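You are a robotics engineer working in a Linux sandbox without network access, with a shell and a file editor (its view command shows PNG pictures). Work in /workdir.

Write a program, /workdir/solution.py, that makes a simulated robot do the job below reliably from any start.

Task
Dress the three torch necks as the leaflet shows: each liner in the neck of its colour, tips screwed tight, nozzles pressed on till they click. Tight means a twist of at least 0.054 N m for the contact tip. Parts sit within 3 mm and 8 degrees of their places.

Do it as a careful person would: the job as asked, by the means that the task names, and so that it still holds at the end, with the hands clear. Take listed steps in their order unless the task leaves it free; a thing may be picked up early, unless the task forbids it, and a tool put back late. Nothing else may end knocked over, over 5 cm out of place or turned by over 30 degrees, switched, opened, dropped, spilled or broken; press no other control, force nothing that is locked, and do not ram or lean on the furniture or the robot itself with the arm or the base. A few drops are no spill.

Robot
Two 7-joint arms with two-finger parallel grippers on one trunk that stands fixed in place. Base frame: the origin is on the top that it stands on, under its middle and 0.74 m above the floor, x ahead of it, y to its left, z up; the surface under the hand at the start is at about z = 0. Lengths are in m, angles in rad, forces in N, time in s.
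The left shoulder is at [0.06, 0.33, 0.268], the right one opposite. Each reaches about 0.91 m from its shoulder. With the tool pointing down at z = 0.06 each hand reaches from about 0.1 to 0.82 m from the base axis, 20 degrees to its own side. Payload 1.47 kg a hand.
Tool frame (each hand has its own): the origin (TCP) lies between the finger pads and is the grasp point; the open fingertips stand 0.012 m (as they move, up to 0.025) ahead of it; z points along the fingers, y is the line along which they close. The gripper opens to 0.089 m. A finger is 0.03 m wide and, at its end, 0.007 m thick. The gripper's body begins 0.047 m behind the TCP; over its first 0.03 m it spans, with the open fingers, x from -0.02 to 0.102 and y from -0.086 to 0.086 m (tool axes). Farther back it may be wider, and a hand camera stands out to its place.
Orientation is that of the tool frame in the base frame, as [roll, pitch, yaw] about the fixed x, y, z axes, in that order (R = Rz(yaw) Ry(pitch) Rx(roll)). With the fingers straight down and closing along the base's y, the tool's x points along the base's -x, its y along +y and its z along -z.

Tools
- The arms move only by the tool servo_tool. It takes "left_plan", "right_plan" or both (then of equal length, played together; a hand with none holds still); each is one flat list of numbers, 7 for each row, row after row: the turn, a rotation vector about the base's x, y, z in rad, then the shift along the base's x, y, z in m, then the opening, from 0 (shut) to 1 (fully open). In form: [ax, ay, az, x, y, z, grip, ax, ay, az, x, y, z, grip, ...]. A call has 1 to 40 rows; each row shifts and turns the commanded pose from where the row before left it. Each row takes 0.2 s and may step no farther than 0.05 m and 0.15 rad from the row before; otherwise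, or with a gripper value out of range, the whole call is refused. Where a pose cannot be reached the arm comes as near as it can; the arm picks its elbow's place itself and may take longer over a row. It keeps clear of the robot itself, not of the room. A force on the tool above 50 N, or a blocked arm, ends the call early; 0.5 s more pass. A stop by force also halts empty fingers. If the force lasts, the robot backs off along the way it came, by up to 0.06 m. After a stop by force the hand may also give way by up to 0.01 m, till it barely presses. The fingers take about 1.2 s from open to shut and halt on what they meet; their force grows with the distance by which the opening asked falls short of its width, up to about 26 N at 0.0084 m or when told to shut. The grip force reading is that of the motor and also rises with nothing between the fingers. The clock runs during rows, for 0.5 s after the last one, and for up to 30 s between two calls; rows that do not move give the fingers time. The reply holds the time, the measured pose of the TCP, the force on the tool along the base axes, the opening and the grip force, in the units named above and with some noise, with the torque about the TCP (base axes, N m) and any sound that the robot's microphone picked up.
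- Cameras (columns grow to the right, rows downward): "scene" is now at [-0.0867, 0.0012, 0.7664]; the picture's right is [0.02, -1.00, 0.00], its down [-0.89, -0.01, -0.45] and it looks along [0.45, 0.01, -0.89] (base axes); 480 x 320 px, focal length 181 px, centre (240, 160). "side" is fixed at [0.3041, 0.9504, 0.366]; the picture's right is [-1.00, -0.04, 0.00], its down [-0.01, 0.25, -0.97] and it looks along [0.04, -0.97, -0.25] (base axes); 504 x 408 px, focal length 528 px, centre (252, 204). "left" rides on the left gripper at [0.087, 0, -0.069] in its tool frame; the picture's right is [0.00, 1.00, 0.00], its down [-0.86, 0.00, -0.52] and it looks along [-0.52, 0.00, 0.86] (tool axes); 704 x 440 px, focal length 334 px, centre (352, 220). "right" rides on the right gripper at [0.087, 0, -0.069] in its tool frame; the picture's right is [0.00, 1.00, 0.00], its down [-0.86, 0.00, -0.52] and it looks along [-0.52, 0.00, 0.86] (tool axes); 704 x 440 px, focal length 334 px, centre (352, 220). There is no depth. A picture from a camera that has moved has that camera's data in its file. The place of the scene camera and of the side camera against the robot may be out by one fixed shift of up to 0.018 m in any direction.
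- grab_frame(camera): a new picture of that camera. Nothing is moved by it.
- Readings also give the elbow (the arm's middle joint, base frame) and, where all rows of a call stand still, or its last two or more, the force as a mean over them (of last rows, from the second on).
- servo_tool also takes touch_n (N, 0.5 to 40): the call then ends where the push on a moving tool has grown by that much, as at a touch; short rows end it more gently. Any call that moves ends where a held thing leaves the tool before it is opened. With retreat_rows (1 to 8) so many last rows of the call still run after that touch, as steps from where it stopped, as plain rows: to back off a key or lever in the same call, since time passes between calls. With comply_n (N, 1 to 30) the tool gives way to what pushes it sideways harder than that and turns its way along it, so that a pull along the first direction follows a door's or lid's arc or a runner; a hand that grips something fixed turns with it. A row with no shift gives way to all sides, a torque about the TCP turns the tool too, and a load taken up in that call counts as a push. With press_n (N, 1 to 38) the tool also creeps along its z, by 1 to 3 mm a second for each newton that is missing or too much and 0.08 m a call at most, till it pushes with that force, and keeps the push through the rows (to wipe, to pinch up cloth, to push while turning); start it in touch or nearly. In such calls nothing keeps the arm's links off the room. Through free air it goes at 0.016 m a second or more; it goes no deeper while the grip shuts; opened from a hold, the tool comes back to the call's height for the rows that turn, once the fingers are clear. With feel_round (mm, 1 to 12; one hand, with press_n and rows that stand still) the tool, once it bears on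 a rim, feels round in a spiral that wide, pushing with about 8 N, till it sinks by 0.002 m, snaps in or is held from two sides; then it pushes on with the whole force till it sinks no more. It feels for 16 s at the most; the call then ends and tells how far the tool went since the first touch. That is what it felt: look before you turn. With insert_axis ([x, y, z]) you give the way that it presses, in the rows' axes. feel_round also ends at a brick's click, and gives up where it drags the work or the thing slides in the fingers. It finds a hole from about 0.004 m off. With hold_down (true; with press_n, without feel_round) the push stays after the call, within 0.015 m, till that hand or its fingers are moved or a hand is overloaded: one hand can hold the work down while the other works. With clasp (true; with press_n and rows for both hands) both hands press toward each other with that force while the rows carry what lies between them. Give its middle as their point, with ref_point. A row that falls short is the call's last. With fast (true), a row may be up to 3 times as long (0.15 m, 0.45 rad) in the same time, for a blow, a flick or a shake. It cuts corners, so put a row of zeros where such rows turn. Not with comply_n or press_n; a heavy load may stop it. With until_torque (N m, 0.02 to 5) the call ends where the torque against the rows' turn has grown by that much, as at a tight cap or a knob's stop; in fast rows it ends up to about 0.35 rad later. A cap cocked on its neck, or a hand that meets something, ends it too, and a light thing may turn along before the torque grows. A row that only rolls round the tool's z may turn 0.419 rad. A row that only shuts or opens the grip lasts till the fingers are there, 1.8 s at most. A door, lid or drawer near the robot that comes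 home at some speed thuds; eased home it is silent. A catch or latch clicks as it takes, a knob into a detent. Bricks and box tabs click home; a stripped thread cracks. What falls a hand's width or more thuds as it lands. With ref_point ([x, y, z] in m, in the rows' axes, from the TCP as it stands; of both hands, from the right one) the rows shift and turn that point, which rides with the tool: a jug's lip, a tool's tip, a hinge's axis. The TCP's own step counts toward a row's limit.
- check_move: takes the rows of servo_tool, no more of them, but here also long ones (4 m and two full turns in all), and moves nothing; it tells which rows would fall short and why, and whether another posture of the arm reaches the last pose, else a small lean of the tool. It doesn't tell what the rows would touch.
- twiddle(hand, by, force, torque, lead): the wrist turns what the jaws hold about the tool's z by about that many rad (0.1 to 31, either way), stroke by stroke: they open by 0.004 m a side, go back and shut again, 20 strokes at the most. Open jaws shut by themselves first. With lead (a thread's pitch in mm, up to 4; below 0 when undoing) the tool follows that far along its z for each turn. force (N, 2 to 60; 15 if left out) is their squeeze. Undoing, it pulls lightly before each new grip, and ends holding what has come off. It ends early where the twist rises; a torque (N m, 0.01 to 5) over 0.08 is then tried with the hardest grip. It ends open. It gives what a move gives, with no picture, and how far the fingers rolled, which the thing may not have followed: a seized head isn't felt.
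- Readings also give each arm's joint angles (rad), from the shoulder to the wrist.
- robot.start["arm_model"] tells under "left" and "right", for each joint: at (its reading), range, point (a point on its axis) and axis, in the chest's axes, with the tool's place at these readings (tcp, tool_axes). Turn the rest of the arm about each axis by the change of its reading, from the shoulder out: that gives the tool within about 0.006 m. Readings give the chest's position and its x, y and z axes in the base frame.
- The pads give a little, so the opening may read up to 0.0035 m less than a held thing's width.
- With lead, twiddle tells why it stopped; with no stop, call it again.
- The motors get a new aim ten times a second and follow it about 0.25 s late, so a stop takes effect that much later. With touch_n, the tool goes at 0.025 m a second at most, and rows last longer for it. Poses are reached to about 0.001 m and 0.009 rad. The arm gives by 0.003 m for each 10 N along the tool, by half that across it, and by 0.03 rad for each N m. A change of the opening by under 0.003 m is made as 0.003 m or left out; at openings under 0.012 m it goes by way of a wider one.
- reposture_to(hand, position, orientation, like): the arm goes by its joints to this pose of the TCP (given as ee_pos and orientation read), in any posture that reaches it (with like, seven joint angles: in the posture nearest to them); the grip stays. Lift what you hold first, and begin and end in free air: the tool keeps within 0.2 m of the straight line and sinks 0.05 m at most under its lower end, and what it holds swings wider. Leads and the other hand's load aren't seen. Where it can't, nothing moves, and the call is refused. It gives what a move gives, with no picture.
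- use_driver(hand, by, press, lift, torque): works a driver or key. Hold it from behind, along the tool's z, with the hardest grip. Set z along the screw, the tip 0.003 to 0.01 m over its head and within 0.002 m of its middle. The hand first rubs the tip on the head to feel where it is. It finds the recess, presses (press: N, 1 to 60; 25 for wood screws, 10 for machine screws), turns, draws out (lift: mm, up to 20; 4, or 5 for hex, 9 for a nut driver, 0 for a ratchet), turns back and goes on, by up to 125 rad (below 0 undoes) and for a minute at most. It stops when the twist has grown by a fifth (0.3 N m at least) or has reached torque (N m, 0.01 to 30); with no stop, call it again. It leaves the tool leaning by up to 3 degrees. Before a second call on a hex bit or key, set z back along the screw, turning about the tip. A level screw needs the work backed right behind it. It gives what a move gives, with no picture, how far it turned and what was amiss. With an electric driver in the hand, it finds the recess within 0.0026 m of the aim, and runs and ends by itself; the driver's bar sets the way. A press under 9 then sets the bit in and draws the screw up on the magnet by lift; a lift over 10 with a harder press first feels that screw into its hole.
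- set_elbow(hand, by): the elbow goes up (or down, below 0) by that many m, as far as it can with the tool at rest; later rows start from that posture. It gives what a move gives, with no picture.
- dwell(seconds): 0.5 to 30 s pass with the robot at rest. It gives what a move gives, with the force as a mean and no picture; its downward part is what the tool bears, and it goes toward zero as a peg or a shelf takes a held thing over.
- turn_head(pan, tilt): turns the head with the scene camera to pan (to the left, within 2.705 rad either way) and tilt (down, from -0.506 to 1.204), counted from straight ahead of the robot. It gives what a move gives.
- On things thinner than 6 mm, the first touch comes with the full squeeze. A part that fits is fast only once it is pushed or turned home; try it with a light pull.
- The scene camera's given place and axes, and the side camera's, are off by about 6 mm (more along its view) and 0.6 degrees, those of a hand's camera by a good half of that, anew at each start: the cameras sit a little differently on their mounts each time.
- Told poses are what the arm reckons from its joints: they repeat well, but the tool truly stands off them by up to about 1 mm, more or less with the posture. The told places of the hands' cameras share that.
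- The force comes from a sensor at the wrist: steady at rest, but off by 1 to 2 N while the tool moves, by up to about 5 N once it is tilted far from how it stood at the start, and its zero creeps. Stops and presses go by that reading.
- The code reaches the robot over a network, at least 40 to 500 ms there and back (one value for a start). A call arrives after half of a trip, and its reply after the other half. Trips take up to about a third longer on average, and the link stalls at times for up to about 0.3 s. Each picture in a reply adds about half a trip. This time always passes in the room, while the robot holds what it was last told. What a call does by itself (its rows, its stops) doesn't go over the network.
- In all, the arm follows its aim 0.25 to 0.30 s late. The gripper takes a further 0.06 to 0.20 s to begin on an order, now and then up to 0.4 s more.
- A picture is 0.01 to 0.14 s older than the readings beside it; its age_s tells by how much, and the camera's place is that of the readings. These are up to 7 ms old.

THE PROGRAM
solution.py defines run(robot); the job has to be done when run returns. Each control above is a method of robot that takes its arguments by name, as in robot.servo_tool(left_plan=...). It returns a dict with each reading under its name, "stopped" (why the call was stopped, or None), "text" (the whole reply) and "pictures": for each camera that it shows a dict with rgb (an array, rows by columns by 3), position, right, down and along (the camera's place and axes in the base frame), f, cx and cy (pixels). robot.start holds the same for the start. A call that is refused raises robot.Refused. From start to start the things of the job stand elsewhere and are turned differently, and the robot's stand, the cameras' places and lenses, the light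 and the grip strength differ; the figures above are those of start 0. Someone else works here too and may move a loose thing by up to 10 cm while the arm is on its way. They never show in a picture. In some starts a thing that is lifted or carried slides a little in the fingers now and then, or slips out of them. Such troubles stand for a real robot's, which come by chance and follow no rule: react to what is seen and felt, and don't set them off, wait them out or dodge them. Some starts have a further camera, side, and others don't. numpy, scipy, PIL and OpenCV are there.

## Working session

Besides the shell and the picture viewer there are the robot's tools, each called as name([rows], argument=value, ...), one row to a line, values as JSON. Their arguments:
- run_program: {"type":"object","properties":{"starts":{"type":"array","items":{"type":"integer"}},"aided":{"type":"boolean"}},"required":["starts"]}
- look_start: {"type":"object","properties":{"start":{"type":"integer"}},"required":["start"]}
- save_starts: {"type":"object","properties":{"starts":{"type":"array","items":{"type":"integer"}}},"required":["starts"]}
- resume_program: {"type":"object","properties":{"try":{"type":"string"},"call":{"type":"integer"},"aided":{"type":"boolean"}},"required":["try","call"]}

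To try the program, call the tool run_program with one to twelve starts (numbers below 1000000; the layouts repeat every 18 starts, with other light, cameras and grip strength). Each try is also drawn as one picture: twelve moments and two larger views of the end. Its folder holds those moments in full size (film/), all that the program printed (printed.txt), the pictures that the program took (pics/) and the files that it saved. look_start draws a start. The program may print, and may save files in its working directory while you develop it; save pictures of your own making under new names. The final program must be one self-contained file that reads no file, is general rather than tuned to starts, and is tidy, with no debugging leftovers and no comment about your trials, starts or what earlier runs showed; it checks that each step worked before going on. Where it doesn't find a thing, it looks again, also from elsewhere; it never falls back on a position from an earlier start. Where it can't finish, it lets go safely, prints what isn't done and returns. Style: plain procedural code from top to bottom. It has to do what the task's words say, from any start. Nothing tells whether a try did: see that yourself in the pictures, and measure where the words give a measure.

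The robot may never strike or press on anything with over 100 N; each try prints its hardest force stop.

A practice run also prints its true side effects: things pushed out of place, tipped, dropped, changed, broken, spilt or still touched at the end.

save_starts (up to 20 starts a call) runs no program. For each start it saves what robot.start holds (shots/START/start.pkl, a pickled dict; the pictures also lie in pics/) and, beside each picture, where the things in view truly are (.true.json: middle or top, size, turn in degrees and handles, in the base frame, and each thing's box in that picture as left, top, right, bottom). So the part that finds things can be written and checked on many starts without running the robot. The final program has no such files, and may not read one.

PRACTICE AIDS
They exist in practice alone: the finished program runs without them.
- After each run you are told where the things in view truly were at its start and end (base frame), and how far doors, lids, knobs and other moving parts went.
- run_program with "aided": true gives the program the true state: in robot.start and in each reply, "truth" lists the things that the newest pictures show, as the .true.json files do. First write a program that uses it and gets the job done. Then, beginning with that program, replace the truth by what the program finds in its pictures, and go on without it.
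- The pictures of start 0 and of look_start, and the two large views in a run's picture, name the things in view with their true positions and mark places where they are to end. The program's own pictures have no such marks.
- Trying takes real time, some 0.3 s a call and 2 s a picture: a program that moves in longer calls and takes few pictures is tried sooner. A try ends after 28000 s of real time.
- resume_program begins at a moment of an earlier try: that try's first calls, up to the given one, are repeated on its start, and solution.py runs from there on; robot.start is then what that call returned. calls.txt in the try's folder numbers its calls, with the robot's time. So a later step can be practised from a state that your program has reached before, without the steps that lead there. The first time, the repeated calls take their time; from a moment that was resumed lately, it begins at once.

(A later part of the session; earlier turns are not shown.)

```bash
cd /workdir && cat src/85_necks.py src/90_job.py
```

```text
# ---------------------------------------------------------------- work at a neck

# For each kind: how low its foot is taken while held, and how low it must have got to be let go.
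DEPTHS = {"liner": (0.099, 0.114), "ring": (0.104, 0.123), "diffuser": (0.106, 0.123),
          "tip": (0.118, 0.1245), "nozzle": (0.108, 0.116)}
# For each kind: the opening at which the fingertips bear on its top, and the push that takes it home.
PUSHES = {"liner": (0.0, 4), "ring": (0.017, 5), "diffuser": (0.0165, 5), "nozzle": (0.005, 17)}
TIP_TORQUE, TIP_LEAD = 0.09, 1.0
# How far arm and fingers give along the tool for each newton.
GIVE = 0.6 * MM


def family(kind):
    return kind.split()[-1]


def neck_solids(job, colour):
    """A neck and what it wears, as (kind, pose)."""
    T = pose(p=job["necks"][colour])
    return [("collar", T), ("stem", T)] + [(kind, shifted(T, SEATS[kind] * Z)) for kind in job["dressed"][colour]]


def neck_top(job, colour):
    return max(T[2, 3] + length(kind) for kind, T in neck_solids(job, colour))


def foot_of(job, hand):
    return apply(tool_pose(job, hand), job["held"][hand]["pose"][:3, 3]) + job["bias"][hand]


def register(job, view, colour, screens, anew=True):
    """Shift the view's camera across its line of sight till the neck lies where the picture shows it.

    That gives the hand's bias: how far it truly stands from where it reads. Unless `anew`, a known one is kept.
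    """
    hand, solids = view["hand"], neck_solids(job, colour)
    spread, reaches, kept = 2 * MM, (5, 3, 2, 1.5), hand in job["bias"] and not anew
    if kept:
        view["camera"], spread, reaches = shifted(view["camera"], job["bias"][hand]), 0.4 * MM, (2, 1.5)
    across = frame(job["necks"][colour] + 0.11 * Z - eye(view))[:, :2]
    items = [(view, solid_edges(kind, [solid for solid in solids if solid[0] != kind] + screens),
              lambda x, T=T: shifted(T, across @ x)) for kind, T in solids]
    view["camera"] = shifted(view["camera"], -across @ fit_edges(items, [spread, spread], reaches)[0])
    if not kept:
        job["bias"][hand] = (view["camera"] @ inverse(job["mounts"][hand]) - tool_pose(job, hand))[:3, 3]
    return view


def bring_to_neck(job, hand, kind, colour):
    """Set the hand over the neck, with the part or to work on it, and the other hand's camera where it sees both."""
    spotter, neck, width = other(hand), job["necks"][colour], 2 * radius(kind)
    U = job["held"][hand]["pose"] if job["held"][hand] else inverse(tool_at(DOWN, BARE[kind] * Z, 0, 0, width))
    low, high = DEPTHS[family(kind)][0], neck_top(job, colour) + 0.02 + length(kind) * (not job["held"][hand])
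    targets = np.array([pose(turn(yaw * Z), neck + low * Z) @ inverse(U) for yaw in np.arange(0, 6.2, np.pi / 12)])
    job["bias"] = {}
    park(job, spotter)
    postures, costs = rate_poses(job, hand, targets, 0.5 + 0.5 * targets[:, 0, 0], (high - low) * Z,
                                 gripper_boxes(width + 0.012), room_boxes(job, neck=colour), arm_body(job, spotter))
    go_to_best(job, hand, np.array([shifted(T, (high - low) * Z) for T in targets]), postures, costs)
    tool = tool_pose(job, hand)
    bare = apply(tool @ U, np.linspace(0.05, 0.6, 8)[:, None] * length(kind) * Z)[:8 * bool(job["held"][hand])]
    boxes, centres, radii = arm_body(job, hand)
    sweep = placed(shifted(tool, (low - high) * Z), gripper_boxes(width + 0.012))[6:]
    if kind == "tip":
        sweep += disc_boxes(neck + 0.21 * Z, 0.11, 0.1)
    sight = unit(apply(tool, CAMERA[:3, 3]) - bare.mean(0)) if len(bare) else Z

    def liking(sights):
        return 5 * ramp(sights @ sight, 0.2, 0.9) + 5 * ("liner" in kind) * ramp(np.abs(sights @ tool[:3, 1]), 0.7, 0.2)

    probes = np.vstack([bare, neck + np.outer([0.09, 0.1, 0.11, 0.12], Z)])
    go_to_best(job, spotter, *rate_looks(job, spotter, probes, (0.3, 0.15, 0.5), (0.23, 0.27, 0.31), liking,
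                                         (boxes[:12], centres, radii), colour, sweep))
    set_grip(job, spotter, OPEN)


def line_up(job, hand, colour):
    """Stand the held part on the neck's axis, a little above it."""
    held = job["held"][hand]
    kind = held["kind"]
    for _ in range(3):
        screens = [(kind, tool_pose(job, hand) @ held["pose"])]
        gauge(job, hand, [register(job, look(job, name, colour), colour, screens) for name in HANDS])
        goal = job["necks"][colour] + (neck_top(job, colour) + 5 * MM) * Z - job["bias"][hand]
        T = job["aim"][hand] @ held["pose"]
        target = pose(swing(T[:3, 2], Z) @ T[:3, :3], goal) @ inverse(held["pose"])
        boxes = room_boxes(job, neck=colour) + arm_body(job, other(hand))[0]
        if box_gaps(target[None], hand_boxes(job, hand), boxes)[0] < 2 * MM or not can_move(job, hand, target):
            raise Trouble(f"the {kind} has turned in the fingers")
        move(job, hand, target, 0.005, touch_n=5)
        if norm((T[:3, 3] - goal) * [1, 1, 0.3]) < 1.5 * MM and T[2, 2] > np.cos(0.05):
            break
    settle(job, hand, held["pose"][:3, 3], goal)


def press(job, hand, force, **options):
    """Push straight down with this force."""
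    call(job, "servo_tool", **{hand + "_plan": [0, 0, 0, 0, 0, 0, job["grip"][hand]] * 5}, press_n=force, **options)
    job["aim"][hand] = tool_pose(job, hand)


def bear_down(job, hand, force):
    """Go down step by step till a click or this force, making up for the way the arm swerves under the load."""
    begin, idle = tool_pose(job, hand)[:3, 3], job["reading"][hand + "_ft_force"][2]
    for _ in range(24):
        if job["clicked"] or job["reading"][hand + "_ft_force"][2] - idle > force:
            break
        swerve = (tool_pose(job, hand)[:3, 3] - begin) * [1, 1, 0]
        move_by(job, hand, -2 * MM * Z - swerve, 0.001, touch_n=15)


def lower(job, hand, colour, depth, enough):
    """Lower the held part toward the depth, feeling for the way where it bears on a rim; whether it is on the neck."""
    for _ in range(2):
        if foot_of(job, hand)[2] > enough:
            move_by(job, hand, (depth - foot_of(job, hand)[2]) * Z, 0.0015, touch_n=3)
        if foot_of(job, hand)[2] > enough:
            press(job, hand, 8, feel_round=3)
        if norm((foot_of(job, hand) - job["necks"][colour])[:2]) > 4.5 * MM:
            return False
    return foot_of(job, hand)[2] < enough


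def set_on(job, hand, colour):
    """Put the held part onto the neck and let go of it."""
    kind = job["held"][hand]["kind"]
    for _ in range(3):
        line_up(job, hand, colour)
        if lower(job, hand, colour, *DEPTHS[family(kind)]):
            if kind == "tip":
                press(job, hand, 6)
            let_go(job, hand)
            return
        move_by(job, hand, (neck_top(job, colour) + 5 * MM - foot_of(job, hand)[2]) * Z, 0.005)
    raise Trouble(f"the {kind} doesn't go onto the {colour} neck")


def upright_lift(job, kind, colour, views):
    """How far above its seat the views show the part upright on this neck, and the fit."""
    covers, seat = neck_solids(job, colour), pose(p=job["necks"][colour] + SEATS[kind] * Z)
    shifts = grid([0, -0.7, 0.7], [0, -0.7, 0.7], np.arange(-1, 30, 0.5)).reshape(-1, 3) * MM
    rows = as_row(kind, seat) + np.pad(shifts, ((0, 0), (0, 3)))
    fits = np.mean([outline_fit(view, kind, rows, False, covers) for view in views], axis=0)
    first = shifts[fits.argmax()]
    # The brass stem under a tip would pass for its foot, so only its upper edges count.
    above, reaches = (BARE[kind], (5, 3.5, 2.5, 1.5)) if kind == "tip" else (-np.inf, (2.5, 2, 1.5))
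    items = [(view, solid_edges(kind, covers, above), lambda x: shifted(seat, first + x)) for view in views]
    return first[2] + fit_edges(items, [0.5 * MM, 0.5 * MM, 0.6 * reaches[0] * MM], reaches)[0][2], fits.max()


def leaning_lift(job, kind, colour, views):
    """How far above its seat the views show the part on this neck, leaning a little any way, and the fit."""
    covers, seat = neck_solids(job, colour), job["necks"][colour] + SEATS[kind] * Z

    def score(xs):
        axes = unit(np.pad(xs[:, 3:], ((0, 0), (0, 1)), constant_values=1))
        rows = np.hstack([seat + xs[:, :3] + axes * length(kind) / 2, axes])
        astray = ramp(norm(xs[:, :2]), 2 * MM, 6 * MM) + ramp(xs[:, 2], 0, -4 * MM) + ramp(norm(xs[:, 3:]), 0.25, 0.5)
        return np.mean([outline_fit(view, kind, rows, False, covers) for view in views], axis=0) - astray

    leans = np.linspace(-0.2, 0.2, 9)
    starts = grid([0], [0], np.arange(0, 0.02, 0.002), leans, leans).reshape(-1, 5)
    x, fit = climb(score, starts, np.array([1 * MM, 1 * MM, 1 * MM, 0.03, 0.03]), 5, 120)
    return x[2], fit


def height_on_neck(job, kind, colour, views):
    """How far the part stands above its seat on this neck, or None where the views don't show it there."""
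    if kind != "nozzle":
        lift, fit = upright_lift(job, kind, colour, views)
        if fit > 0.37:
            return lift
    lift, fit = leaning_lift(job, kind, colour, views)
    return lift if fit > (0.38 if kind == "nozzle" else 0.45) else None


def inspect(job, hand, kind, colour):
    """Draw the hand up from the neck and see how far the part stands above its seat; None if it isn't there."""
    T = tool_pose(job, hand)
    move_by(job, hand, max(0.0, SEATS[kind] + length(kind) + 0.06 - T[2, 3]) * Z, 0.012)
    screens = [(kind, pose(p=job["necks"][colour] + (SEATS[kind] + k) * Z))
               for k in (0, 0.01, 0.02) if "liner" not in kind]
    # A nozzle hides most of its neck, which leaves too little to place the cameras by anew.
    views = [register(job, look(job, name, colour), colour, screens, kind != "nozzle") for name in HANDS]
    return height_on_neck(job, kind, colour, views)


def stand_over(job, hand, colour, height, width):
    """Set the empty hand upright on the neck's axis, its fingertips at this height."""
    R = job["aim"][hand][:3, :3]
    goal = job["necks"][colour] + (height + finger_end(width)) * Z - job["bias"][hand]
    move(job, hand, pose(swing(R[:, 2], -Z) @ R, goal), 0.005, touch_n=6)
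    settle(job, hand, finger_end(width) * Z, goal - finger_end(width) * Z)


def push_home(job, hand, kind, colour, lift, attempt):
    """Push a part down to its seat with the fingertips, harder with each attempt."""
    width, force = PUSHES[family(kind)]
    stand_over(job, hand, colour, SEATS[kind] + length(kind) + lift + 0.012, width)
    set_grip(job, hand, width)
    move_by(job, hand, -(lift + 0.014) * Z, 0.002, touch_n=3)
    bear_down(job, hand, force * min(1 + 0.5 * attempt, 2))
    move_by(job, hand, 0.035 * Z, 0.008)
    set_grip(job, hand, 0.04)


def screw_tight(job, hand, colour, lift):
    """Turn the tip down its thread till the wrist feels the twist; whether it did."""
    set_grip(job, hand, 0.024)
    stand_over(job, hand, colour, SEATS["tip"] + length("tip") + lift + 5 * MM, 0.012)
    stand_over(job, hand, colour, SEATS["tip"] + BARE["tip"] + lift, 0.012)
    for _ in range(3):
        text = call(job, "twiddle", hand=hand, by=28, lead=TIP_LEAD, torque=TIP_TORQUE)["text"]
        job["aim"][hand] = tool_pose(job, hand)
        if "stopped" in text:
            break
    set_grip(job, hand, 0.03)
    return "rose to the torque" in text


def finish(job, hand, kind, colour):
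    """Bring a part that was let go on a neck to its seat and see that it is there; False if it isn't on the neck."""
    fast = {"tip": False, "nozzle": job["clicked"]}.get(kind, True)
    for attempt, play in enumerate(np.array([2, 2, 2.5, 3, 3]) * MM):
        lift = inspect(job, hand, kind, colour)
        if lift is None or (lift < play and fast):
            return lift is not None or (kind == "nozzle" and job["clicked"])
        if kind == "tip":
            fast = screw_tight(job, hand, colour, lift)
        else:
            push_home(job, hand, kind, colour, lift, attempt)
            fast = fast or job["clicked"] or attempt > 1
    raise Hopeless(f"the {kind} doesn't go home on the {colour} neck")


# ---------------------------------------------------------------- the job

def holder(job):
    return next((hand for hand in HANDS if job["held"][hand]), None)


def fetch(job, kind):
    """Get a part of this kind into a hand that holds it by its top; that hand."""
    for _ in range(5):
        if not holder(job):
            pick(job, kind)
        hand = holder(job)
        held = job["held"][hand]
        if held["use"] == "shift" or held["troubles"] > 2:
            put_down(job, hand)
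        elif held["use"] == "pass":
            pass_over(job, hand)
        else:
            return hand
    raise Trouble(f"the {kind} still lies awkwardly")


def take_note(job, trouble):
    """Shun the postures in which a trouble came up, and count it against the hold on the part."""
    print(f"{trouble}; trying again")
    if not isinstance(trouble, Slip):
        for hand, goal in job["goal"].items():
            job["failed"][hand].append(goal)
    if holder(job):
        job["held"][holder(job)]["troubles"] += 1


def untangle(job):
    """Take the empty hands away, first the one that is the farthest over on the other's side."""
    for hand in sorted(HANDS, key=lambda hand: tool_pose(job, hand)[1, 3] * job["arms"][hand]["foot"][1]):
        with suppress(Trouble):
            if not job["held"][hand]:
                park(job, hand)


def dress(job, kind, colour):
    """Put one part onto one neck, beginning anew from wherever a trouble leaves things.

    Where a part may be on the neck already, the neck is checked as often as `doubts` says before another is fetched.
    """
    job["failed"], job["clicked"], doubts, hand = {hand: [] for hand in HANDS}, False, 0, None
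    for _ in range(20):
        try:
            if doubts and not holder(job):
                hand = other(hand)
                bring_to_neck(job, hand, kind, colour)
            else:
                hand, doubts = fetch(job, kind), 1
                bring_to_neck(job, hand, kind, colour)
                doubts = 2
                set_on(job, hand, colour)
            if finish(job, hand, kind, colour):
                job["dressed"][colour].append(kind)
                return
            print(f"the {kind} isn't to be seen on the {colour} neck")
            doubts -= 1
            if doubts:
                note_loss(job, kind, job["necks"][colour])
        except SETBACKS as trouble:
            take_note(job, trouble)
            make_safe(job)
            if len(job["failed"]["left"]) > 1 and not isinstance(trouble, Slip):
                untangle(job)
    raise Hopeless(f"the {kind} for the {colour} neck gave too much trouble")


def let_go_safely(job):
    """Put down whatever is held, and take both hands away."""
    for hand in HANDS * 2:
        try:
            make_safe(job)
            if job["held"][hand]:
                put_down(job, hand)
            park(job, hand)
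        except SETBACKS as trouble:
            print(trouble)


def new_job(robot):
    """All that is known at the start; till the table is seen, the room above it counts as taken."""
    arms = {hand: arm_model(robot.start, hand) for hand in HANDS}
    job = {"robot": robot, "reading": robot.start, "arms": arms, "stand": stand_boxes(arms),
           "park": {hand: park_posture(arms[hand]) for hand in HANDS},
           "furniture": [box(np.eye(4), [x, -1, 0], [1, 1, z]) for x, z in ((0.2, 0.18), (0.48, 0.28), (0.62, 1.5))],
           "block": None, "plate": None, "ledges": [], "necks": {},
           "dressed": {colour: [] for colour in NECK_COLOURS}, "clicked": False,
           "parts": [], "lost": [], "tours": {}, "scans": 0,
           "held": dict.fromkeys(HANDS), "grip": dict.fromkeys(HANDS, 1.0),
           "goal": {}, "failed": {hand: [] for hand in HANDS},
           "ahead": {hand: [] for hand in HANDS}, "mounts": {}, "tints": {}, "bias": {},
           "random": np.random.default_rng(0)}
    job["aim"] = {hand: tool_pose(job, hand) for hand in HANDS}
    return job


def run(robot):
    job = new_job(robot)
    steps = {colour: [colour + " liner", "ring", "diffuser", "tip", "nozzle"] for colour in NECK_COLOURS}
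    for _ in range(2):
        try:
            survey(job)
            break
        except SETBACKS as trouble:
            print(trouble)
            make_safe(job)
    for step, colour in product(range(5), job["necks"]):
        if len(job["dressed"][colour]) == step:
            try:
                dress(job, steps[colour][step], colour)
            except Hopeless as reason:
                print(reason)
                let_go_safely(job)
    let_go_safely(job)
    missing = [f"{kind} on the {colour} neck"
               for colour in steps for kind in steps[colour] if kind not in job["dressed"][colour]]
    print("Not done: " + ", ".join(missing) if missing else "All three necks are dressed.")
```

```bash
cd /workdir && cat dev/lg.sh; cat dev/load.py; cat dev/debug.py; grep -n leant runs/036_start3/log.txt | cut -c1-300
```

```text
#!/bin/bash
# lg.sh run [from-pattern] : condensed log
f=$(ls -d /workdir/runs/$1* | head -1)/log.txt
sed 's/  */ /g; s/array//g; s/ Tz [-0-9.]*//' $f | awk -v p="${2:-.}" '$0~p{f=1} f' | grep -vE ' pic |^(left|right)_|^chest|^head' | cut -c1-${3:-220}
import pickle,glob,time,json,sys,os
for f in sorted(glob.glob('/workdir/src/*.py')): exec(compile(open(f).read(),f,'exec'))
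np.set_printoptions(suppress=True,linewidth=200)
def mvec(M):
    D=inverse(CAMERA)@M; return (np.r_[D[:3,3],rotvec(D[:3,:3])]*1000).round(2)
def mount_of(m):
    m=np.array(m)*1e-3
    return CAMERA@pose(turn(m[3:]),m[:3])
def truths(layout):
    T={}
    for f in glob.glob(f'/workdir/shots/{layout%18}/pics/*.true.json'):
        for t in json.load(open(f))['things']: T[(t['name'],tuple(t['centre']))]=t
    out=[]
    for t in T.values():
        n=t['name']; k=n.replace(' wire','') if 'liner' in n else n.split()[-1]
        if k=='leaflet': out.append((k,t)); continue
        a=heading(np.radians(t['yaw'])) if t['tilt']>45 else Z
        out.append((k,pose(frame(a,X if a[2] else Z),np.array(t['centre'])-a*length(k)/2)))
    return out
def bgr(view,sc=1): return cv2.resize((np.clip(view['rgb'][...,::-1],0,1)*255).astype(np.uint8),None,fx=sc,fy=sc,interpolation=cv2.INTER_CUBIC)
def dots(im,uv,sc=1,col=(0,0,255),r=0):
    for u in (np.reshape(uv,(-1,2))+.5)*sc-.5:
        if abs(u).max()<1e4: cv2.circle(im,(int(round(u[0])),int(round(u[1]))),r,col,-1)
def drawbox(im,view,b,sc=1,col=(0,255,0)):
    T,h=b; C=np.array([[i,j,k] for i in(-1,1) for j in(-1,1) for k in(-1,1)])
    P=apply(T,C*h)
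    if apply(inverse(view['camera']),P)[:,2].min()<.01: return
    uv=project(view,P)
    for i in range(8):
        for j in range(i):
            if abs(C[i]-C[j]).sum()==2: cv2.line(im,tuple(((uv[i]*sc+.5)).astype(int)),tuple((uv[j]*sc+.5).astype(int)),col,1,cv2.LINE_AA)
def tile(ims,cols):
    h=max(i.shape[0] for i in ims); w=max(i.shape[1] for i in ims); M=np.zeros((-(-len(ims)//cols)*h,cols*w,3),np.uint8)
    for k,i in enumerate(ims): M[k//cols*h:k//cols*h+i.shape[0],k%cols*w:k%cols*w+i.shape[1]]=i
    return M
def fake_job(layout,dressed=()):
    st=pickle.load(open(f'/workdir/shots/{layout}/start.pkl','rb')); arms={k:arm_model(st,k) for k in HANDS}
    tr=truths(layout); nb=[T for k,T in tr if k=='blue liner'][0][:3,3]*[1,1,0]; N=nb+[-.065,-.25,0]; lf=[T for k,T in tr if k=='leaflet'][0]
    necks={'blue':N+.085*Y,'red':N,'yellow':N-.085*Y}; T=pose(p=N)
    F=[box(T,[-0.025,-0.137,0],[0.061,0.137,0.006]),box(T,[-0.007,-0.12,0],[0.046,0.12,0.032])]+[box(T @ pose(p=[x, y, 0]), [-0.007, -0.007, 0], [0.007, 0.007, 0.011]) for x, y in product((-0.014, 0.05), (-0.126, 0.126))]+[box(pose(p=f),[-0.009,-0.013,0],[0.038,0.013,0.07]) for f in necks.values()]
    a=np.radians(lf['yaw']+90); TL=pose(turn(a*Z),np.array(lf['centre'])*[1,1,0]-.0965*heading(a))@pose(turn((LEAFLET_LEAN-np.pi/2)*Y))
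    F+=bound_boxes(N)+[box(pose(p=nb),[-.017,-.076,0],[.017,.076,.022]),box(TL,[-.004,-.216,-.17],[LEAFLET_SLANT+.008,.216,.004])]
    job={'reading':dict(st),'arms':arms,'held':{h:None for h in HANDS},'necks':necks,'dressed':{c:list(dressed) for c in necks},'stand':stand_boxes(arms),'furniture':F,
      'parts':[{'kind':k,'pose':T,'fit':1} for k,T in tr if k!='leaflet'],'goal':{},'failed':{h:[] for h in HANDS},'random':np.random.default_rng(0),'bias':{h:np.zeros(3) for h in HANDS},'park':{h:park_posture(arms[h]) for h in HANDS}}
    for h in HANDS: put(job,h,job['park'][h])
    return job
def put(job,h,q):
    T=tool_poses(job['arms'][h],q)[0]; job['reading'].update({h+'_joint angles':q,h+'_ee_pos':T[:3,3],h+'_orientation':Rotation.from_matrix(T[:3,:3]).as_euler('xyz')})
def rundir(r): return glob.glob(f'/workdir/runs/{r}*')[0]
def dumps(r,tags=None):
    d=rundir(r); out=[]
    with open(d+'/dump.pkl','rb') as f:
        while True:
            try: e=pickle.load(f)
            except EOFError: break
            if tags is None or e[0] in tags: out.append(e)
    return out
def revive(r,job,v,neck=None,keep=True):
    f=picfile(r,v['n'])
    v=dict(v); v['rgb']=cv2.GaussianBlur(cv2.imread(f)[...,::-1].astype(np.float32)/255,(0,0),0.6); C=v['camera']
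    v['depth']=depth_picture(v,v['boxes']+room_boxes(job,neck=neck,loose=False),v['balls']) if not keep else None
    if keep:
        prepare(job,v,room_boxes(job,neck=neck,loose=False)); v['camera']=C
    return v
def crop(v,pt,half=45,sc=3,marks=()):
    im=bgr(v,sc)
    for P,col in marks: dots(im,project(v,P),sc,col)
    u=((project(v,pt)+.5)*sc).astype(int); H=half*sc
    im=cv2.copyMakeBorder(im,H,H,H,H,0); u=np.clip(u,0,[im.shape[1]-2*H,im.shape[0]-2*H])
    return im[u[1]:u[1]+2*H,u[0]:u[0]+2*H][::-1,::-1].copy()
def label(im,t): cv2.putText(im,str(t),(2,12),0,.42,(0,255,255),1); return im
def truth_of(tr,kind,p):
    T=[t for t in tr if (t['name'].replace(' wire','') if 'liner' in t['name'] else t['name'].split()[-1])==kind]
    return min(T,key=lambda t:norm(np.array(t['centre'])-p)) if T else None

_PF={}
def picfile(r,n):
    if r not in _PF:
        d=rundir(r); ns=[int(l.split()[0]) for l in open(d+'/log.txt') if l.split()[1:2]==['pic']]
        fs=sorted([f for f in glob.glob(d+'/pics/*.png') if not os.path.basename(f).startswith('000')],key=lambda f:int(os.path.basename(f).split('_')[0]))
        _PF[r]=dict(zip(ns,fs[len(fs)-len(ns):]))
    return _PF[r][n]

def renew(job,r):
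    """give a dumped job the present arm model"""
    lay=int(rundir(r).split('start')[-1])%18; old=job['arms']
    for h in HANDS:
        a=old[h]; st={'arm_model':{h:{'point':a['points'],'axis':a['axes'],'tool_axes':a['tool'][:3,:3].T,'tcp':a['tool'][:3,3],'at':a['at'],'range':a['range']}},'chest axes':np.eye(3),'chest position':np.zeros(3)}
        old[h]=arm_model(st,h)
    job['stand']=stand_boxes(old); return job


# ================================================================ dev only
import pickle as _pk, time as _tm, traceback as _tb
np.set_printoptions(suppress=True,linewidth=220)
_LOG=open('log.txt','w'); _S={'n':0,'truth':[],'k':0}
_T0=_tm.time()
def log(*a): print(*a,file=_LOG,flush=True)
def _mm(v,d=1): return (np.asarray(v)*1000).round(d)
def _kind(n): return n.replace(' wire','') if 'liner' in n else n.split()[-1]
def _near(kind,p):
    T=[t for t in _S['truth'] if _kind(t['name'])==kind]
    if not T: return ''
    t=min(T,key=lambda t:norm(np.array(t['centre'])-p)); return f"| truth d={_mm(np.array(t['centre'])-p)} tilt {t['tilt']} yaw {t['yaw']} z {t['foot_top_z']}"
def _state(job): return {k:v for k,v in job.items() if k!='robot' and k!='reading'}|{'reading':{k:v for k,v in job['reading'].items() if k!='pictures'}}
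def _err(h,r):
    if 'job' not in _S: return ''
    T=tool_pose({'reading':r},h); A=_S['job']['aim'][h]
    return 'e %s %s'%(_mm(T[:3,3]-A[:3,3]),_mm(rotvec(T[:3,:3]@A[:3,:3].T),0))
class _Robot:
    def __init__(s,r): s._r=r; s.start=r.start; s.Refused=r.Refused
    def __getattr__(s,name):
        def f(**kw):
            _S['n']+=1
            try: r=getattr(s._r,name)(**kw)
            except s._r.Refused as e: log(' ',_S['n'],name,'REFUSED',e,*([joints_of(_S['job'],kw['hand']).round(2),np.round(kw['like'],2)] if 'like' in kw else [])); raise
            if 'truth' in r: _S['truth']=r['truth']
            if name=='grab_frame': _S['pic']=r['pictures'][kw['camera']]; log(' ',_S['n'],'pic',kw['camera']); return r
            if name=='check_move':
                if 'fall short' in r['text']: log('  check',r['text'][:300])
                return r
            h=kw.get('hand') or ('left' if 'left_plan' in kw else 'right' if 'right_plan' in kw else _S.get('h','left')); _S['h']=h
            extra=[l[:110].replace(': the force on the tool changed by as much as was asked; the commanded pose is now the measured one',' touch').replace(': the force on the tool changed by as much as was asked; the commanded pose is now',' touch') for l in r['text'].split('\n') if l and not l.startswith(('left_','right_','clock','chest','head','left joints','right joints','hardest press','stops so far'))]
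            opt={k:v for k,v in kw.items() if k in('touch_n','press_n','feel_round','torque','until_torque')}
            log(' ',_S['n'],name[:5],h[0],r['clock'],_mm(r[h+'_ee_pos']),'F',r[h+'_ft_force'],'Tz',r[h+'_ft_torque'][2],'w',r[h+'_grip_width'],opt or '',_err(h,r),
                (np.round(r[h+'_joint angles'],2),np.round(kw.get('like',0),2)) if any('reach' in e or 'block' in e for e in extra) or (name=='reposture_to' and np.abs(np.array(kw['like'])-r[h+'_joint angles']).max()>.15) else '',extra or '')
            return r
        return f
def _wrap(name,after=None,before=None):
    f=globals()[name]
    def g(*a,**k):
        t=_tm.process_time()
        if before: before(*a,**k)
        else: log(name,*[x for x in a if isinstance(x,(str,float))])
        r=f(*a,**k)
        if after: after(r,*a,**k)
        return r
    globals()[name]=g
def _dump(tag,*things):
    def slim(x):
        if isinstance(x,dict) and 'rgb' in x: return {k:v for k,v in x.items() if k in('tool','camera','width','f','centre','hand','boxes','balls','tint','n')}
        if isinstance(x,dict) and 'robot' in x: return _state(x)
        if isinstance(x,list): return [slim(y) for y in x]
        return x
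    with open('dump.pkl','ab') as f: _pk.dump((tag,_S['n'],[slim(x) for x in things],_S['truth']),f)
_nop=lambda *a,**k:None
_wrap('snap',lambda r,*a:r.update(n=_S['n']),_nop)
_wrap('sift',lambda r,views,kind,L:log('   sift %.2f'%r[0],_mm(middle(kind,r[1])),r[1][:3,2].round(2),_near(kind,middle(kind,r[1]))),lambda views,kind,L:_dump('sift',views,kind,L,_S['job']))
_wrap('scan',None,lambda job,kind,spot,count,L:log('scan',_mm(spot,0),count,len(L)))
for _n in('pick','pass_over','put_down','bring_to_neck','set_on','finish','push_home','screw_tight','make_safe','examine'): _wrap(_n)
def _b(job,kind,colour): log('=====',kind,colour,'after call',_S['n'],'cpu',round(_tm.process_time()),'wall',round(_tm.time()-_T0)); _S['k']=0; _dump('dress',job,kind,colour)
_wrap('dress',None,_b); _wrap('new_job',lambda r,*a:_S.update(job=r),_nop)
def _a(r,job):
    log('necks',{c:_mm(p[:2]) for c,p in job['necks'].items()})
    for p in sorted(job['parts'],key=lambda p:p['kind']): log('   part',p['kind'],_mm(middle(p['kind'],p['pose']),0),p['pose'][:3,2].round(2),round(p['fit'],2))
_wrap('survey',_a)
def _a(r,job,view):
    if view['n']>40:
        for p in job['parts']:
            c=middle(p['kind'],p['pose'])
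            if p['seen'] and (norm(c-eye(view))<.19 or p['fit']<SURE): log('   part',p['kind'],_mm(c),'yaw %.0f rise %.2f'%(np.degrees(np.arctan2(p['pose'][1,2],p['pose'][0,2])),p['pose'][2,2]),'seen %.2f fit %.2f'%(p['seen'],p['fit']),_near(p['kind'],c))
_wrap('update_parts',_a,lambda job,view:_dump('update',job,view))
_wrap('plan_grasp',lambda g,job,part,**k:log('   plan',part['kind'],_mm(middle(part['kind'],part['pose'])[:2],0),g and (g['use'],g['hand'],round(float(g['cost']),1),'tilt %.0f'%np.degrees(np.arccos(-g['tool'][2,2])))),_nop)
def _a(r,job,hand,views):
    H=job['held'][hand]; T=shifted(tool_pose(job,hand),job['bias'].get(hand,0))@H['pose']; c=middle(H['kind'],T)
    log('   gauge fit %.2f'%r,'in tool',_mm(H['pose'][:3,3]),H['pose'][:3,2].round(3),'moved',_mm(H['pose'][:3,3]-_S['was'][:3,3]),'foot',_mm(T[:3,3]),T[:3,2].round(3),'bias',{h[0]:_mm(b) for h,b in job['bias'].items()},_near(H['kind'],c))
def _b(job,hand,views): _S['was']=job['held'][hand]['pose']; _dump('gauge',job,hand,views)
_wrap('gauge',_a,_b)
_wrap('lower',lambda r,job,hand,*d:log('   lowered to',_mm(foot_of(job,hand)),_near(job['held'][hand]['kind'],foot_of(job,hand))),_nop)
_wrap('height_on_neck',lambda r,job,kind,colour,views:log('   lift',r and _mm(r),_near(kind,job['necks'][colour]+(SEATS[kind]+length(kind)/2)*Z)),lambda job,kind,colour,views:_dump('height',job,kind,colour,views))
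_wrap('free_fit',lambda r,views,kind,T:log('   free fit %.2f'%r[1],_mm(middle(kind,r[0])),r[0][:3,2].round(2),_near(kind,middle(kind,r[0]))),lambda views,kind,T:_dump('free',views,kind,T))
_print=print
def print(*a,**k):
    _print(*a,**k)
    if 'file' not in k:
        log('!!!',*a); _S['k']+=1
        if __import__('sys').exc_info()[0] in(ValueError,KeyError,IndexError): log('!!! CRASHLIKE',_tb.format_exc())
        if _S['k']>6 or isinstance(a[0],Hopeless): raise _Abort
class _Abort(BaseException): pass
_run=run
def run(robot):
    try: _run(_Robot(robot))
    except _Abort: pass
    except Exception: log("!!! CRASH",_tb.format_exc())
    finally: log('cpu',round(_tm.process_time()),'wall',round(_tm.time()-_T0))
872:  589 servo l 1197.0 [ 158.9 -273.6   31.4] F [0.6, -1.0, -0.1] Tz -0.14 w 0.0268 {'touch_n': 5} e [ 5.6 -1.2  3.2] [-6. -8.  4.]  ['the left forearm leant on something, up to 17 N']
873:  590 servo l 1198.3 [ 156.4 -273.9   31.3] F [0.5, -0.8, -0.2] Tz -0.12 w 0.0268 {'touch_n': 5} e [ 6.5 -2.3  5. ] [-10. -10.   5.]  ['the left forearm leant on something, up to 22 N']
874:  591 servo l 1199.7 [ 155.7 -274.3   31.1] F [0.5, -0.7, -0.2] Tz -0.11 w 0.0268 {'touch_n': 5} e [ 7.7 -3.6  6.7] [-14. -15.   5.]  ['the left forearm leant on something, up to 25 N']
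875:  592 servo l 1201.5 [ 154.4 -273.    30.8] F [7.8, -0.4, 6.2] Tz -0.09 w 0.0061  e [ 6.4 -2.3  6.4] [ -7. -11.  12.]  ['the left forearm leant on something, up to 28 N']
876:  593 servo l 1202.9 [ 175.7 -262.5   43.5] F [0.2, -1.0, 0.2] Tz -0.16 w 0.0  e [-17.   -3.3 -10.9] [ 1. -2.  4.]  ['the left forearm leant on something, up to 15 N', 'stopped in row 3 (left hand): the held thing left the tool; the commanded pose is now the measured one']
```

```bash
cd /workdir && cat src/40_vision.py src/45_colours.py
```

```text
# ---------------------------------------------------------------- pictures and edges

CAMERA = pose(turn(-0.54314 * Y) @ turn(np.pi / 2 * Z), [0.08665, 0, -0.0697])


def make_view(picture, ahead, width):
    """A hand camera's picture with the tool's pose, where the camera is told to stand so far `ahead` of CAMERA."""
    axes = turn(rotvec(np.array([picture["right"], picture["down"], picture["along"]]).T))
    camera = pose(axes, picture["position"] - ahead * axes[:, 2])
    rgb = cv2.GaussianBlur(np.asarray(picture["rgb"], np.float32) / 255, (0, 0), 0.6)
    return {"rgb": rgb, "tool": camera @ inverse(CAMERA), "camera": camera, "width": width, "f": picture["f"],
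            "centre": np.array([picture["cx"], picture["cy"]]) - 0.5,
            "depth": np.full(rgb.shape[:2], 9, np.float32)}


def eye(view):
    return view["camera"][:3, 3]


def project(view, points):
    q = apply(inverse(view["camera"]), points)
    return q[..., :2] / np.maximum(q[..., 2:], 1e-3) * view["f"] + view["centre"]


def rays(view, uv):
    flat = (np.asarray(uv) - view["centre"]) / view["f"]
    return unit(np.concatenate([flat, np.ones_like(flat[..., :1])], -1) @ view["camera"][:3, :3].T)


def on_level(view, uv, height):
    """Where the lines of sight through these pixels meet a level plane."""
    along = rays(view, uv)
    return eye(view) + along * (height - eye(view)[2]) / np.minimum(along[..., 2:], -1e-3)


def in_picture(view, uv, border=3):
    return ((uv > border) & (uv < 2 * view["centre"] - border)).all(-1)


def sample(image, uv, how=cv2.INTER_LINEAR):
    flat = np.clip(uv, -9, 9999).astype(np.float32).reshape(-1, 2)
    maps = np.resize(flat, (len(flat) // 256 + 1, 256, 2))
    values = cv2.remap(image, maps, None, how, borderMode=cv2.BORDER_REPLICATE)
    return values.reshape(-1, *image.shape[2:])[:len(flat)].reshape(np.shape(uv)[:-1] + image.shape[2:])


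def depth_picture(view, boxes, balls=()):
    """For each pixel, how far away the nearest of these things is."""
    rows, columns = view["rgb"].shape[:2]
    pixels = grid(np.arange(1, rows, 2) - 0.5, np.arange(1, columns, 2) - 0.5)[..., ::-1]
    directions = rays(view, pixels)
    depth = np.full(pixels.shape[:2], np.inf, np.float32)
    for T, half in boxes:
        uv = project(view, apply(T, grid(*[[-1, 1]] * 3).reshape(-1, 3) * half)) / 2
        low, high = np.clip([uv.min(0) - 1, uv.max(0) + 2], 0, 9999).astype(int)
        patch = np.s_[low[1]:high[1], low[0]:high[0]]
        depth[patch] = np.minimum(depth[patch], box_hits(eye(view), directions[patch], T, half))
    for centre, size in balls:
        depth = np.minimum(depth, ball_hits(eye(view), directions, centre, size))
    depth = cv2.erode(np.minimum(depth, 9).astype(np.float32), np.ones((3, 3), np.uint8))
    return cv2.resize(depth, (columns, rows), interpolation=cv2.INTER_NEAREST)


def in_sight(view, points):
    """Which points lie in the picture and are hidden by nothing known."""
    uv = project(view, points)
    return in_picture(view, uv) & (norm(points - eye(view)) < sample(view["depth"], uv, cv2.INTER_NEAREST) + 2 * MM)


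def image_edges(view, points, tangents):
    """Pixels of edge points, and the directions across the edges there."""
    uv = project(view, points)
    along = unit(project(view, points + tangents * 1e-4) - uv)
    return uv, along[..., ::-1] * [1, -1]


def find_edges(view, uv, normals, reach):
    """How far along each normal the likeliest edge lies, and how strong it is."""
    steps = np.arange(-reach - 1, reach + 1.01, 0.5)
    line = uv[:, None] + steps[None, :, None] * normals[:, None]
    along = (normals[:, ::-1] * [1, -1])[:, None]
    values = sum(sample(view["rgb"], line + k * along, cv2.INTER_CUBIC) for k in (-1, 0, 1)) / 3
    slope = norm(values[:, 2:] - values[:, :-2])
    steps = steps[1:-1]
    peak = (slope[:, 1:-1] >= slope[:, :-2]) & (slope[:, 1:-1] >= slope[:, 2:])
    merit = peak * np.sqrt(slope[:, 1:-1]) * np.exp(-0.7 * (steps[1:-1] / reach) ** 2)
    best = merit.argmax(1) + 1
    a, b, c = (slope[np.arange(len(uv)), best + k] for k in (-1, 0, 1))
    return steps[best] + 0.5 * np.clip(0.5 * (a - c) / (a - 2 * b + c - 1e-9), -1, 1), b * (merit.max(1) > 0)


def fit_edges(items, spread, reaches):
    """Adjust unknowns, expected near zero within `spread`, till the items' edges lie on those in the pictures.

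    An item is a view, a function that gives its edges for a pose, and a function that gives its pose for the
    unknowns. Returns the unknowns and, for each item, the share of its edges that were found.
    """
    spread = np.array(spread, float)
    x = np.zeros(len(spread))
    for reach in reaches:
        slopes, offsets, weights, counts = [np.zeros((0, len(x)))], [[]], [[]], []
        for view, edges, place in items:
            T = place(x * spread)
            points, tangents = edges(view, T)
            counts.append(len(points))
            if len(points):
                uv, normals = image_edges(view, apply(T, points), tangents @ T[:3, :3].T)
                offset, strength = find_edges(view, uv, normals, reach)
                moved = [project(view, apply(place((x + 0.01 * d) * spread), points)) for d in np.eye(len(x))]
                slopes.append(((np.array(moved) - uv) * normals).sum(-1).T / 0.01)
                offsets.append(offset)
                weights.append(np.clip(strength / 0.04 - 0.3, 0, 1))
        J, offset, weight = np.vstack(slopes), np.concatenate(offsets), np.concatenate(weights)
        step = np.zeros(len(x))
        for _ in range(6):
            w = weight / (1 + ((offset - J @ step) / (0.2 + 0.25 * reach)) ** 2) ** 2
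            step = np.linalg.solve(J.T @ (w[:, None] * J) + np.eye(len(x)), J.T @ (w * offset) - x)
        x += step
    found = np.split(weight * (np.abs(offset - J @ step) < 0.9), np.cumsum(counts)[:-1])
    return x * spread, [share.sum() / max(len(share), 12) for share in found]


def finger_edges(view, _):
    """Straight edges of the two fingers that the hand's own camera sees against the room."""
    lines = [((16, 7, -16.9), (16, 7, -5.4), 16), ((16, 2.8, -2.93), (16, 5.8, -2.93), 5),
             ((9, 0, -1.97), (-9, 0, -1.97), 16), ((-14.15, 0, -8), (-14.15, 0, -30), 16)]
    if view["width"] < 0.06:
        lines += [((7.9, 13, -11.9), (7.9, 11.5, -11.9), 5), ((7.9, 14, -13.9), (7.9, 14, -25.9), 16)]
    tip = [0, view["width"] / 2, finger_end(view["width"])]
    points = np.vstack([np.linspace(a, b, n) for a, b, n in lines]) * MM + tip
    tangents = np.vstack([np.tile(unit(np.subtract(b, a)), (n, 1)) for a, b, n in lines])
    return np.vstack([points, points * [1, -1, 1]]), np.vstack([tangents, tangents * [1, -1, 1]])


def camera_mount(views):
    """Where the camera truly sits on its hand, from the fingers' edges in views taken with the told mount."""
    def mount(x):
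        return CAMERA @ pose(turn(x[3:]), x[:3])

    def contrast(x):
        total = 0
        for view in views:
            T = view["camera"] @ inverse(mount(x))
            points, tangents = finger_edges(view, T)
            uv, normals = image_edges(view, apply(T, points), tangents @ T[:3, :3].T)
            inner, outer = np.sort([sample(view["rgb"], uv + k * normals).max(-1) for k in (-3, 3)], axis=0)
            total += np.clip(np.log((outer + 0.02) / (inner + 0.02)), 0, 0.7).mean()
        return total

    shifts = np.arange(-8, 8.1, 1.6) * MM
    first = max((np.array([a, b, c, 0, 0, 0]) for a in shifts for b in shifts for c in shifts[1::2]), key=contrast)
    items = [(view, finger_edges, lambda x, view=view: view["camera"] @ inverse(mount(first + x))) for view in views]
    x, found = fit_edges(items, [0.01] * 3 + [0.01] * 3, (5, 4, 3, 2, 1.5, 1.5))
    return mount(first + x), np.mean(found)


# ---------------------------------------------------------------- colours

# Ranges of lightness, red over blue and green over both, as logarithms of the ratio to the table's colour.
COLOURS = {
    "table": ((-0.7, 0.6), (-0.1, 0.1), (-0.08, 0.08)),
    "black": ((-9, -0.6), (-0.3, 0.5), (-0.2, 0.15)),
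    "dark": ((-9, -0.6), (-0.3, 1.0), (-0.4, 0.15)),
    "plain": ((-9, 9), (0.13, 0.6), (-0.16, 0.1)),
    "paper": ((-0.35, 9), (0.16, 0.52), (-0.13, 0.07)),
    "copper": ((-1.2, 9), (0.55, 1.5), (-0.2, 0.06)),
    "warm": ((-9, 9), (0.82, 9), (-9, 9)),
    "wood": ((-0.6, 9), (0.55, 1.0), (-0.1, 0.09)),
    "red": ((-9, 9), (0.5, 9), (-9, -0.19)),
    "yellow": ((-9, 9), (0.6, 9), (0.17, 9)),
    "blue": ((-9, 9), (-9, -0.15), (-0.3, 0.2)),
}
PAINT = {"blue liner": "blue", "red liner": "red", "yellow liner": "yellow",
         "ring": "black", "diffuser": "plain", "tip": "copper", "nozzle": "plain"}


def table_tint(views):
    """The table's colour as this camera shows it."""
    points = grid(np.arange(0.05, 0.5, 0.01), np.arange(-0.45, 0.45, 0.01), [0.0]).reshape(-1, 3)
    colours = [sample(view["rgb"], project(view, points))[in_sight(view, points)] for view in views]
    return np.log(np.median(np.vstack(colours), axis=0) + 0.02)


def likeness(view, colour):
    """For each pixel, from 0 to 1, how well it fits the named colour."""
    if "tones" not in view:
        r, g, b = cv2.split(np.log(view["rgb"] + 0.02) - view["tint"].astype(np.float32))
        light, warm, green = (r + g + b) / 3, r - b, g - (r + b) / 2
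        table = (np.hypot(warm, green) < 0.06) & (np.abs(light) < 0.5)
        view["tones"] = [light - (np.median(light[table]) if table.mean() > 0.05 else 0), warm, green]
    if colour not in view:
        view[colour] = np.ones_like(view["tones"][0])
        for tone, (low, high), soft in zip(view["tones"], COLOURS[colour], (0.12, 0.05, 0.03)):
            view[colour] *= ramp(tone, low - soft, low + soft) * ramp(tone, high + soft, high - soft)
    return view[colour]


def colour_at(views, colour, points):
    """How well the points fit the colour in the views that show them."""
    total, count = 0, 0
    for view in views:
        seen = in_sight(view, points)
        total = total + seen * sample(likeness(view, colour), project(view, points))
        count = count + seen
    return total / (count + 0.5)


def grain(view):
    """For each pixel, the direction across the edge there, as cosine and sine of twice its angle."""
    if "grain" not in view:
        image = cv2.GaussianBlur(np.sqrt(view["rgb"]), (0, 0), 0.5)
        dx, dy = (cv2.Sobel(image, cv2.CV_32F, *order, scale=1 / 8) for order in ((1, 0), (0, 1)))
        xx, yy, xy = ((a * b).sum(-1) for a, b in ((dx, dx), (dy, dy), (dx, dy)))
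        view["grain"] = cv2.GaussianBlur(np.dstack([xx - yy, 2 * xy]) / (xx + yy + 0.018 ** 2)[..., None], (0, 0), 0.7)
    return view["grain"]
```

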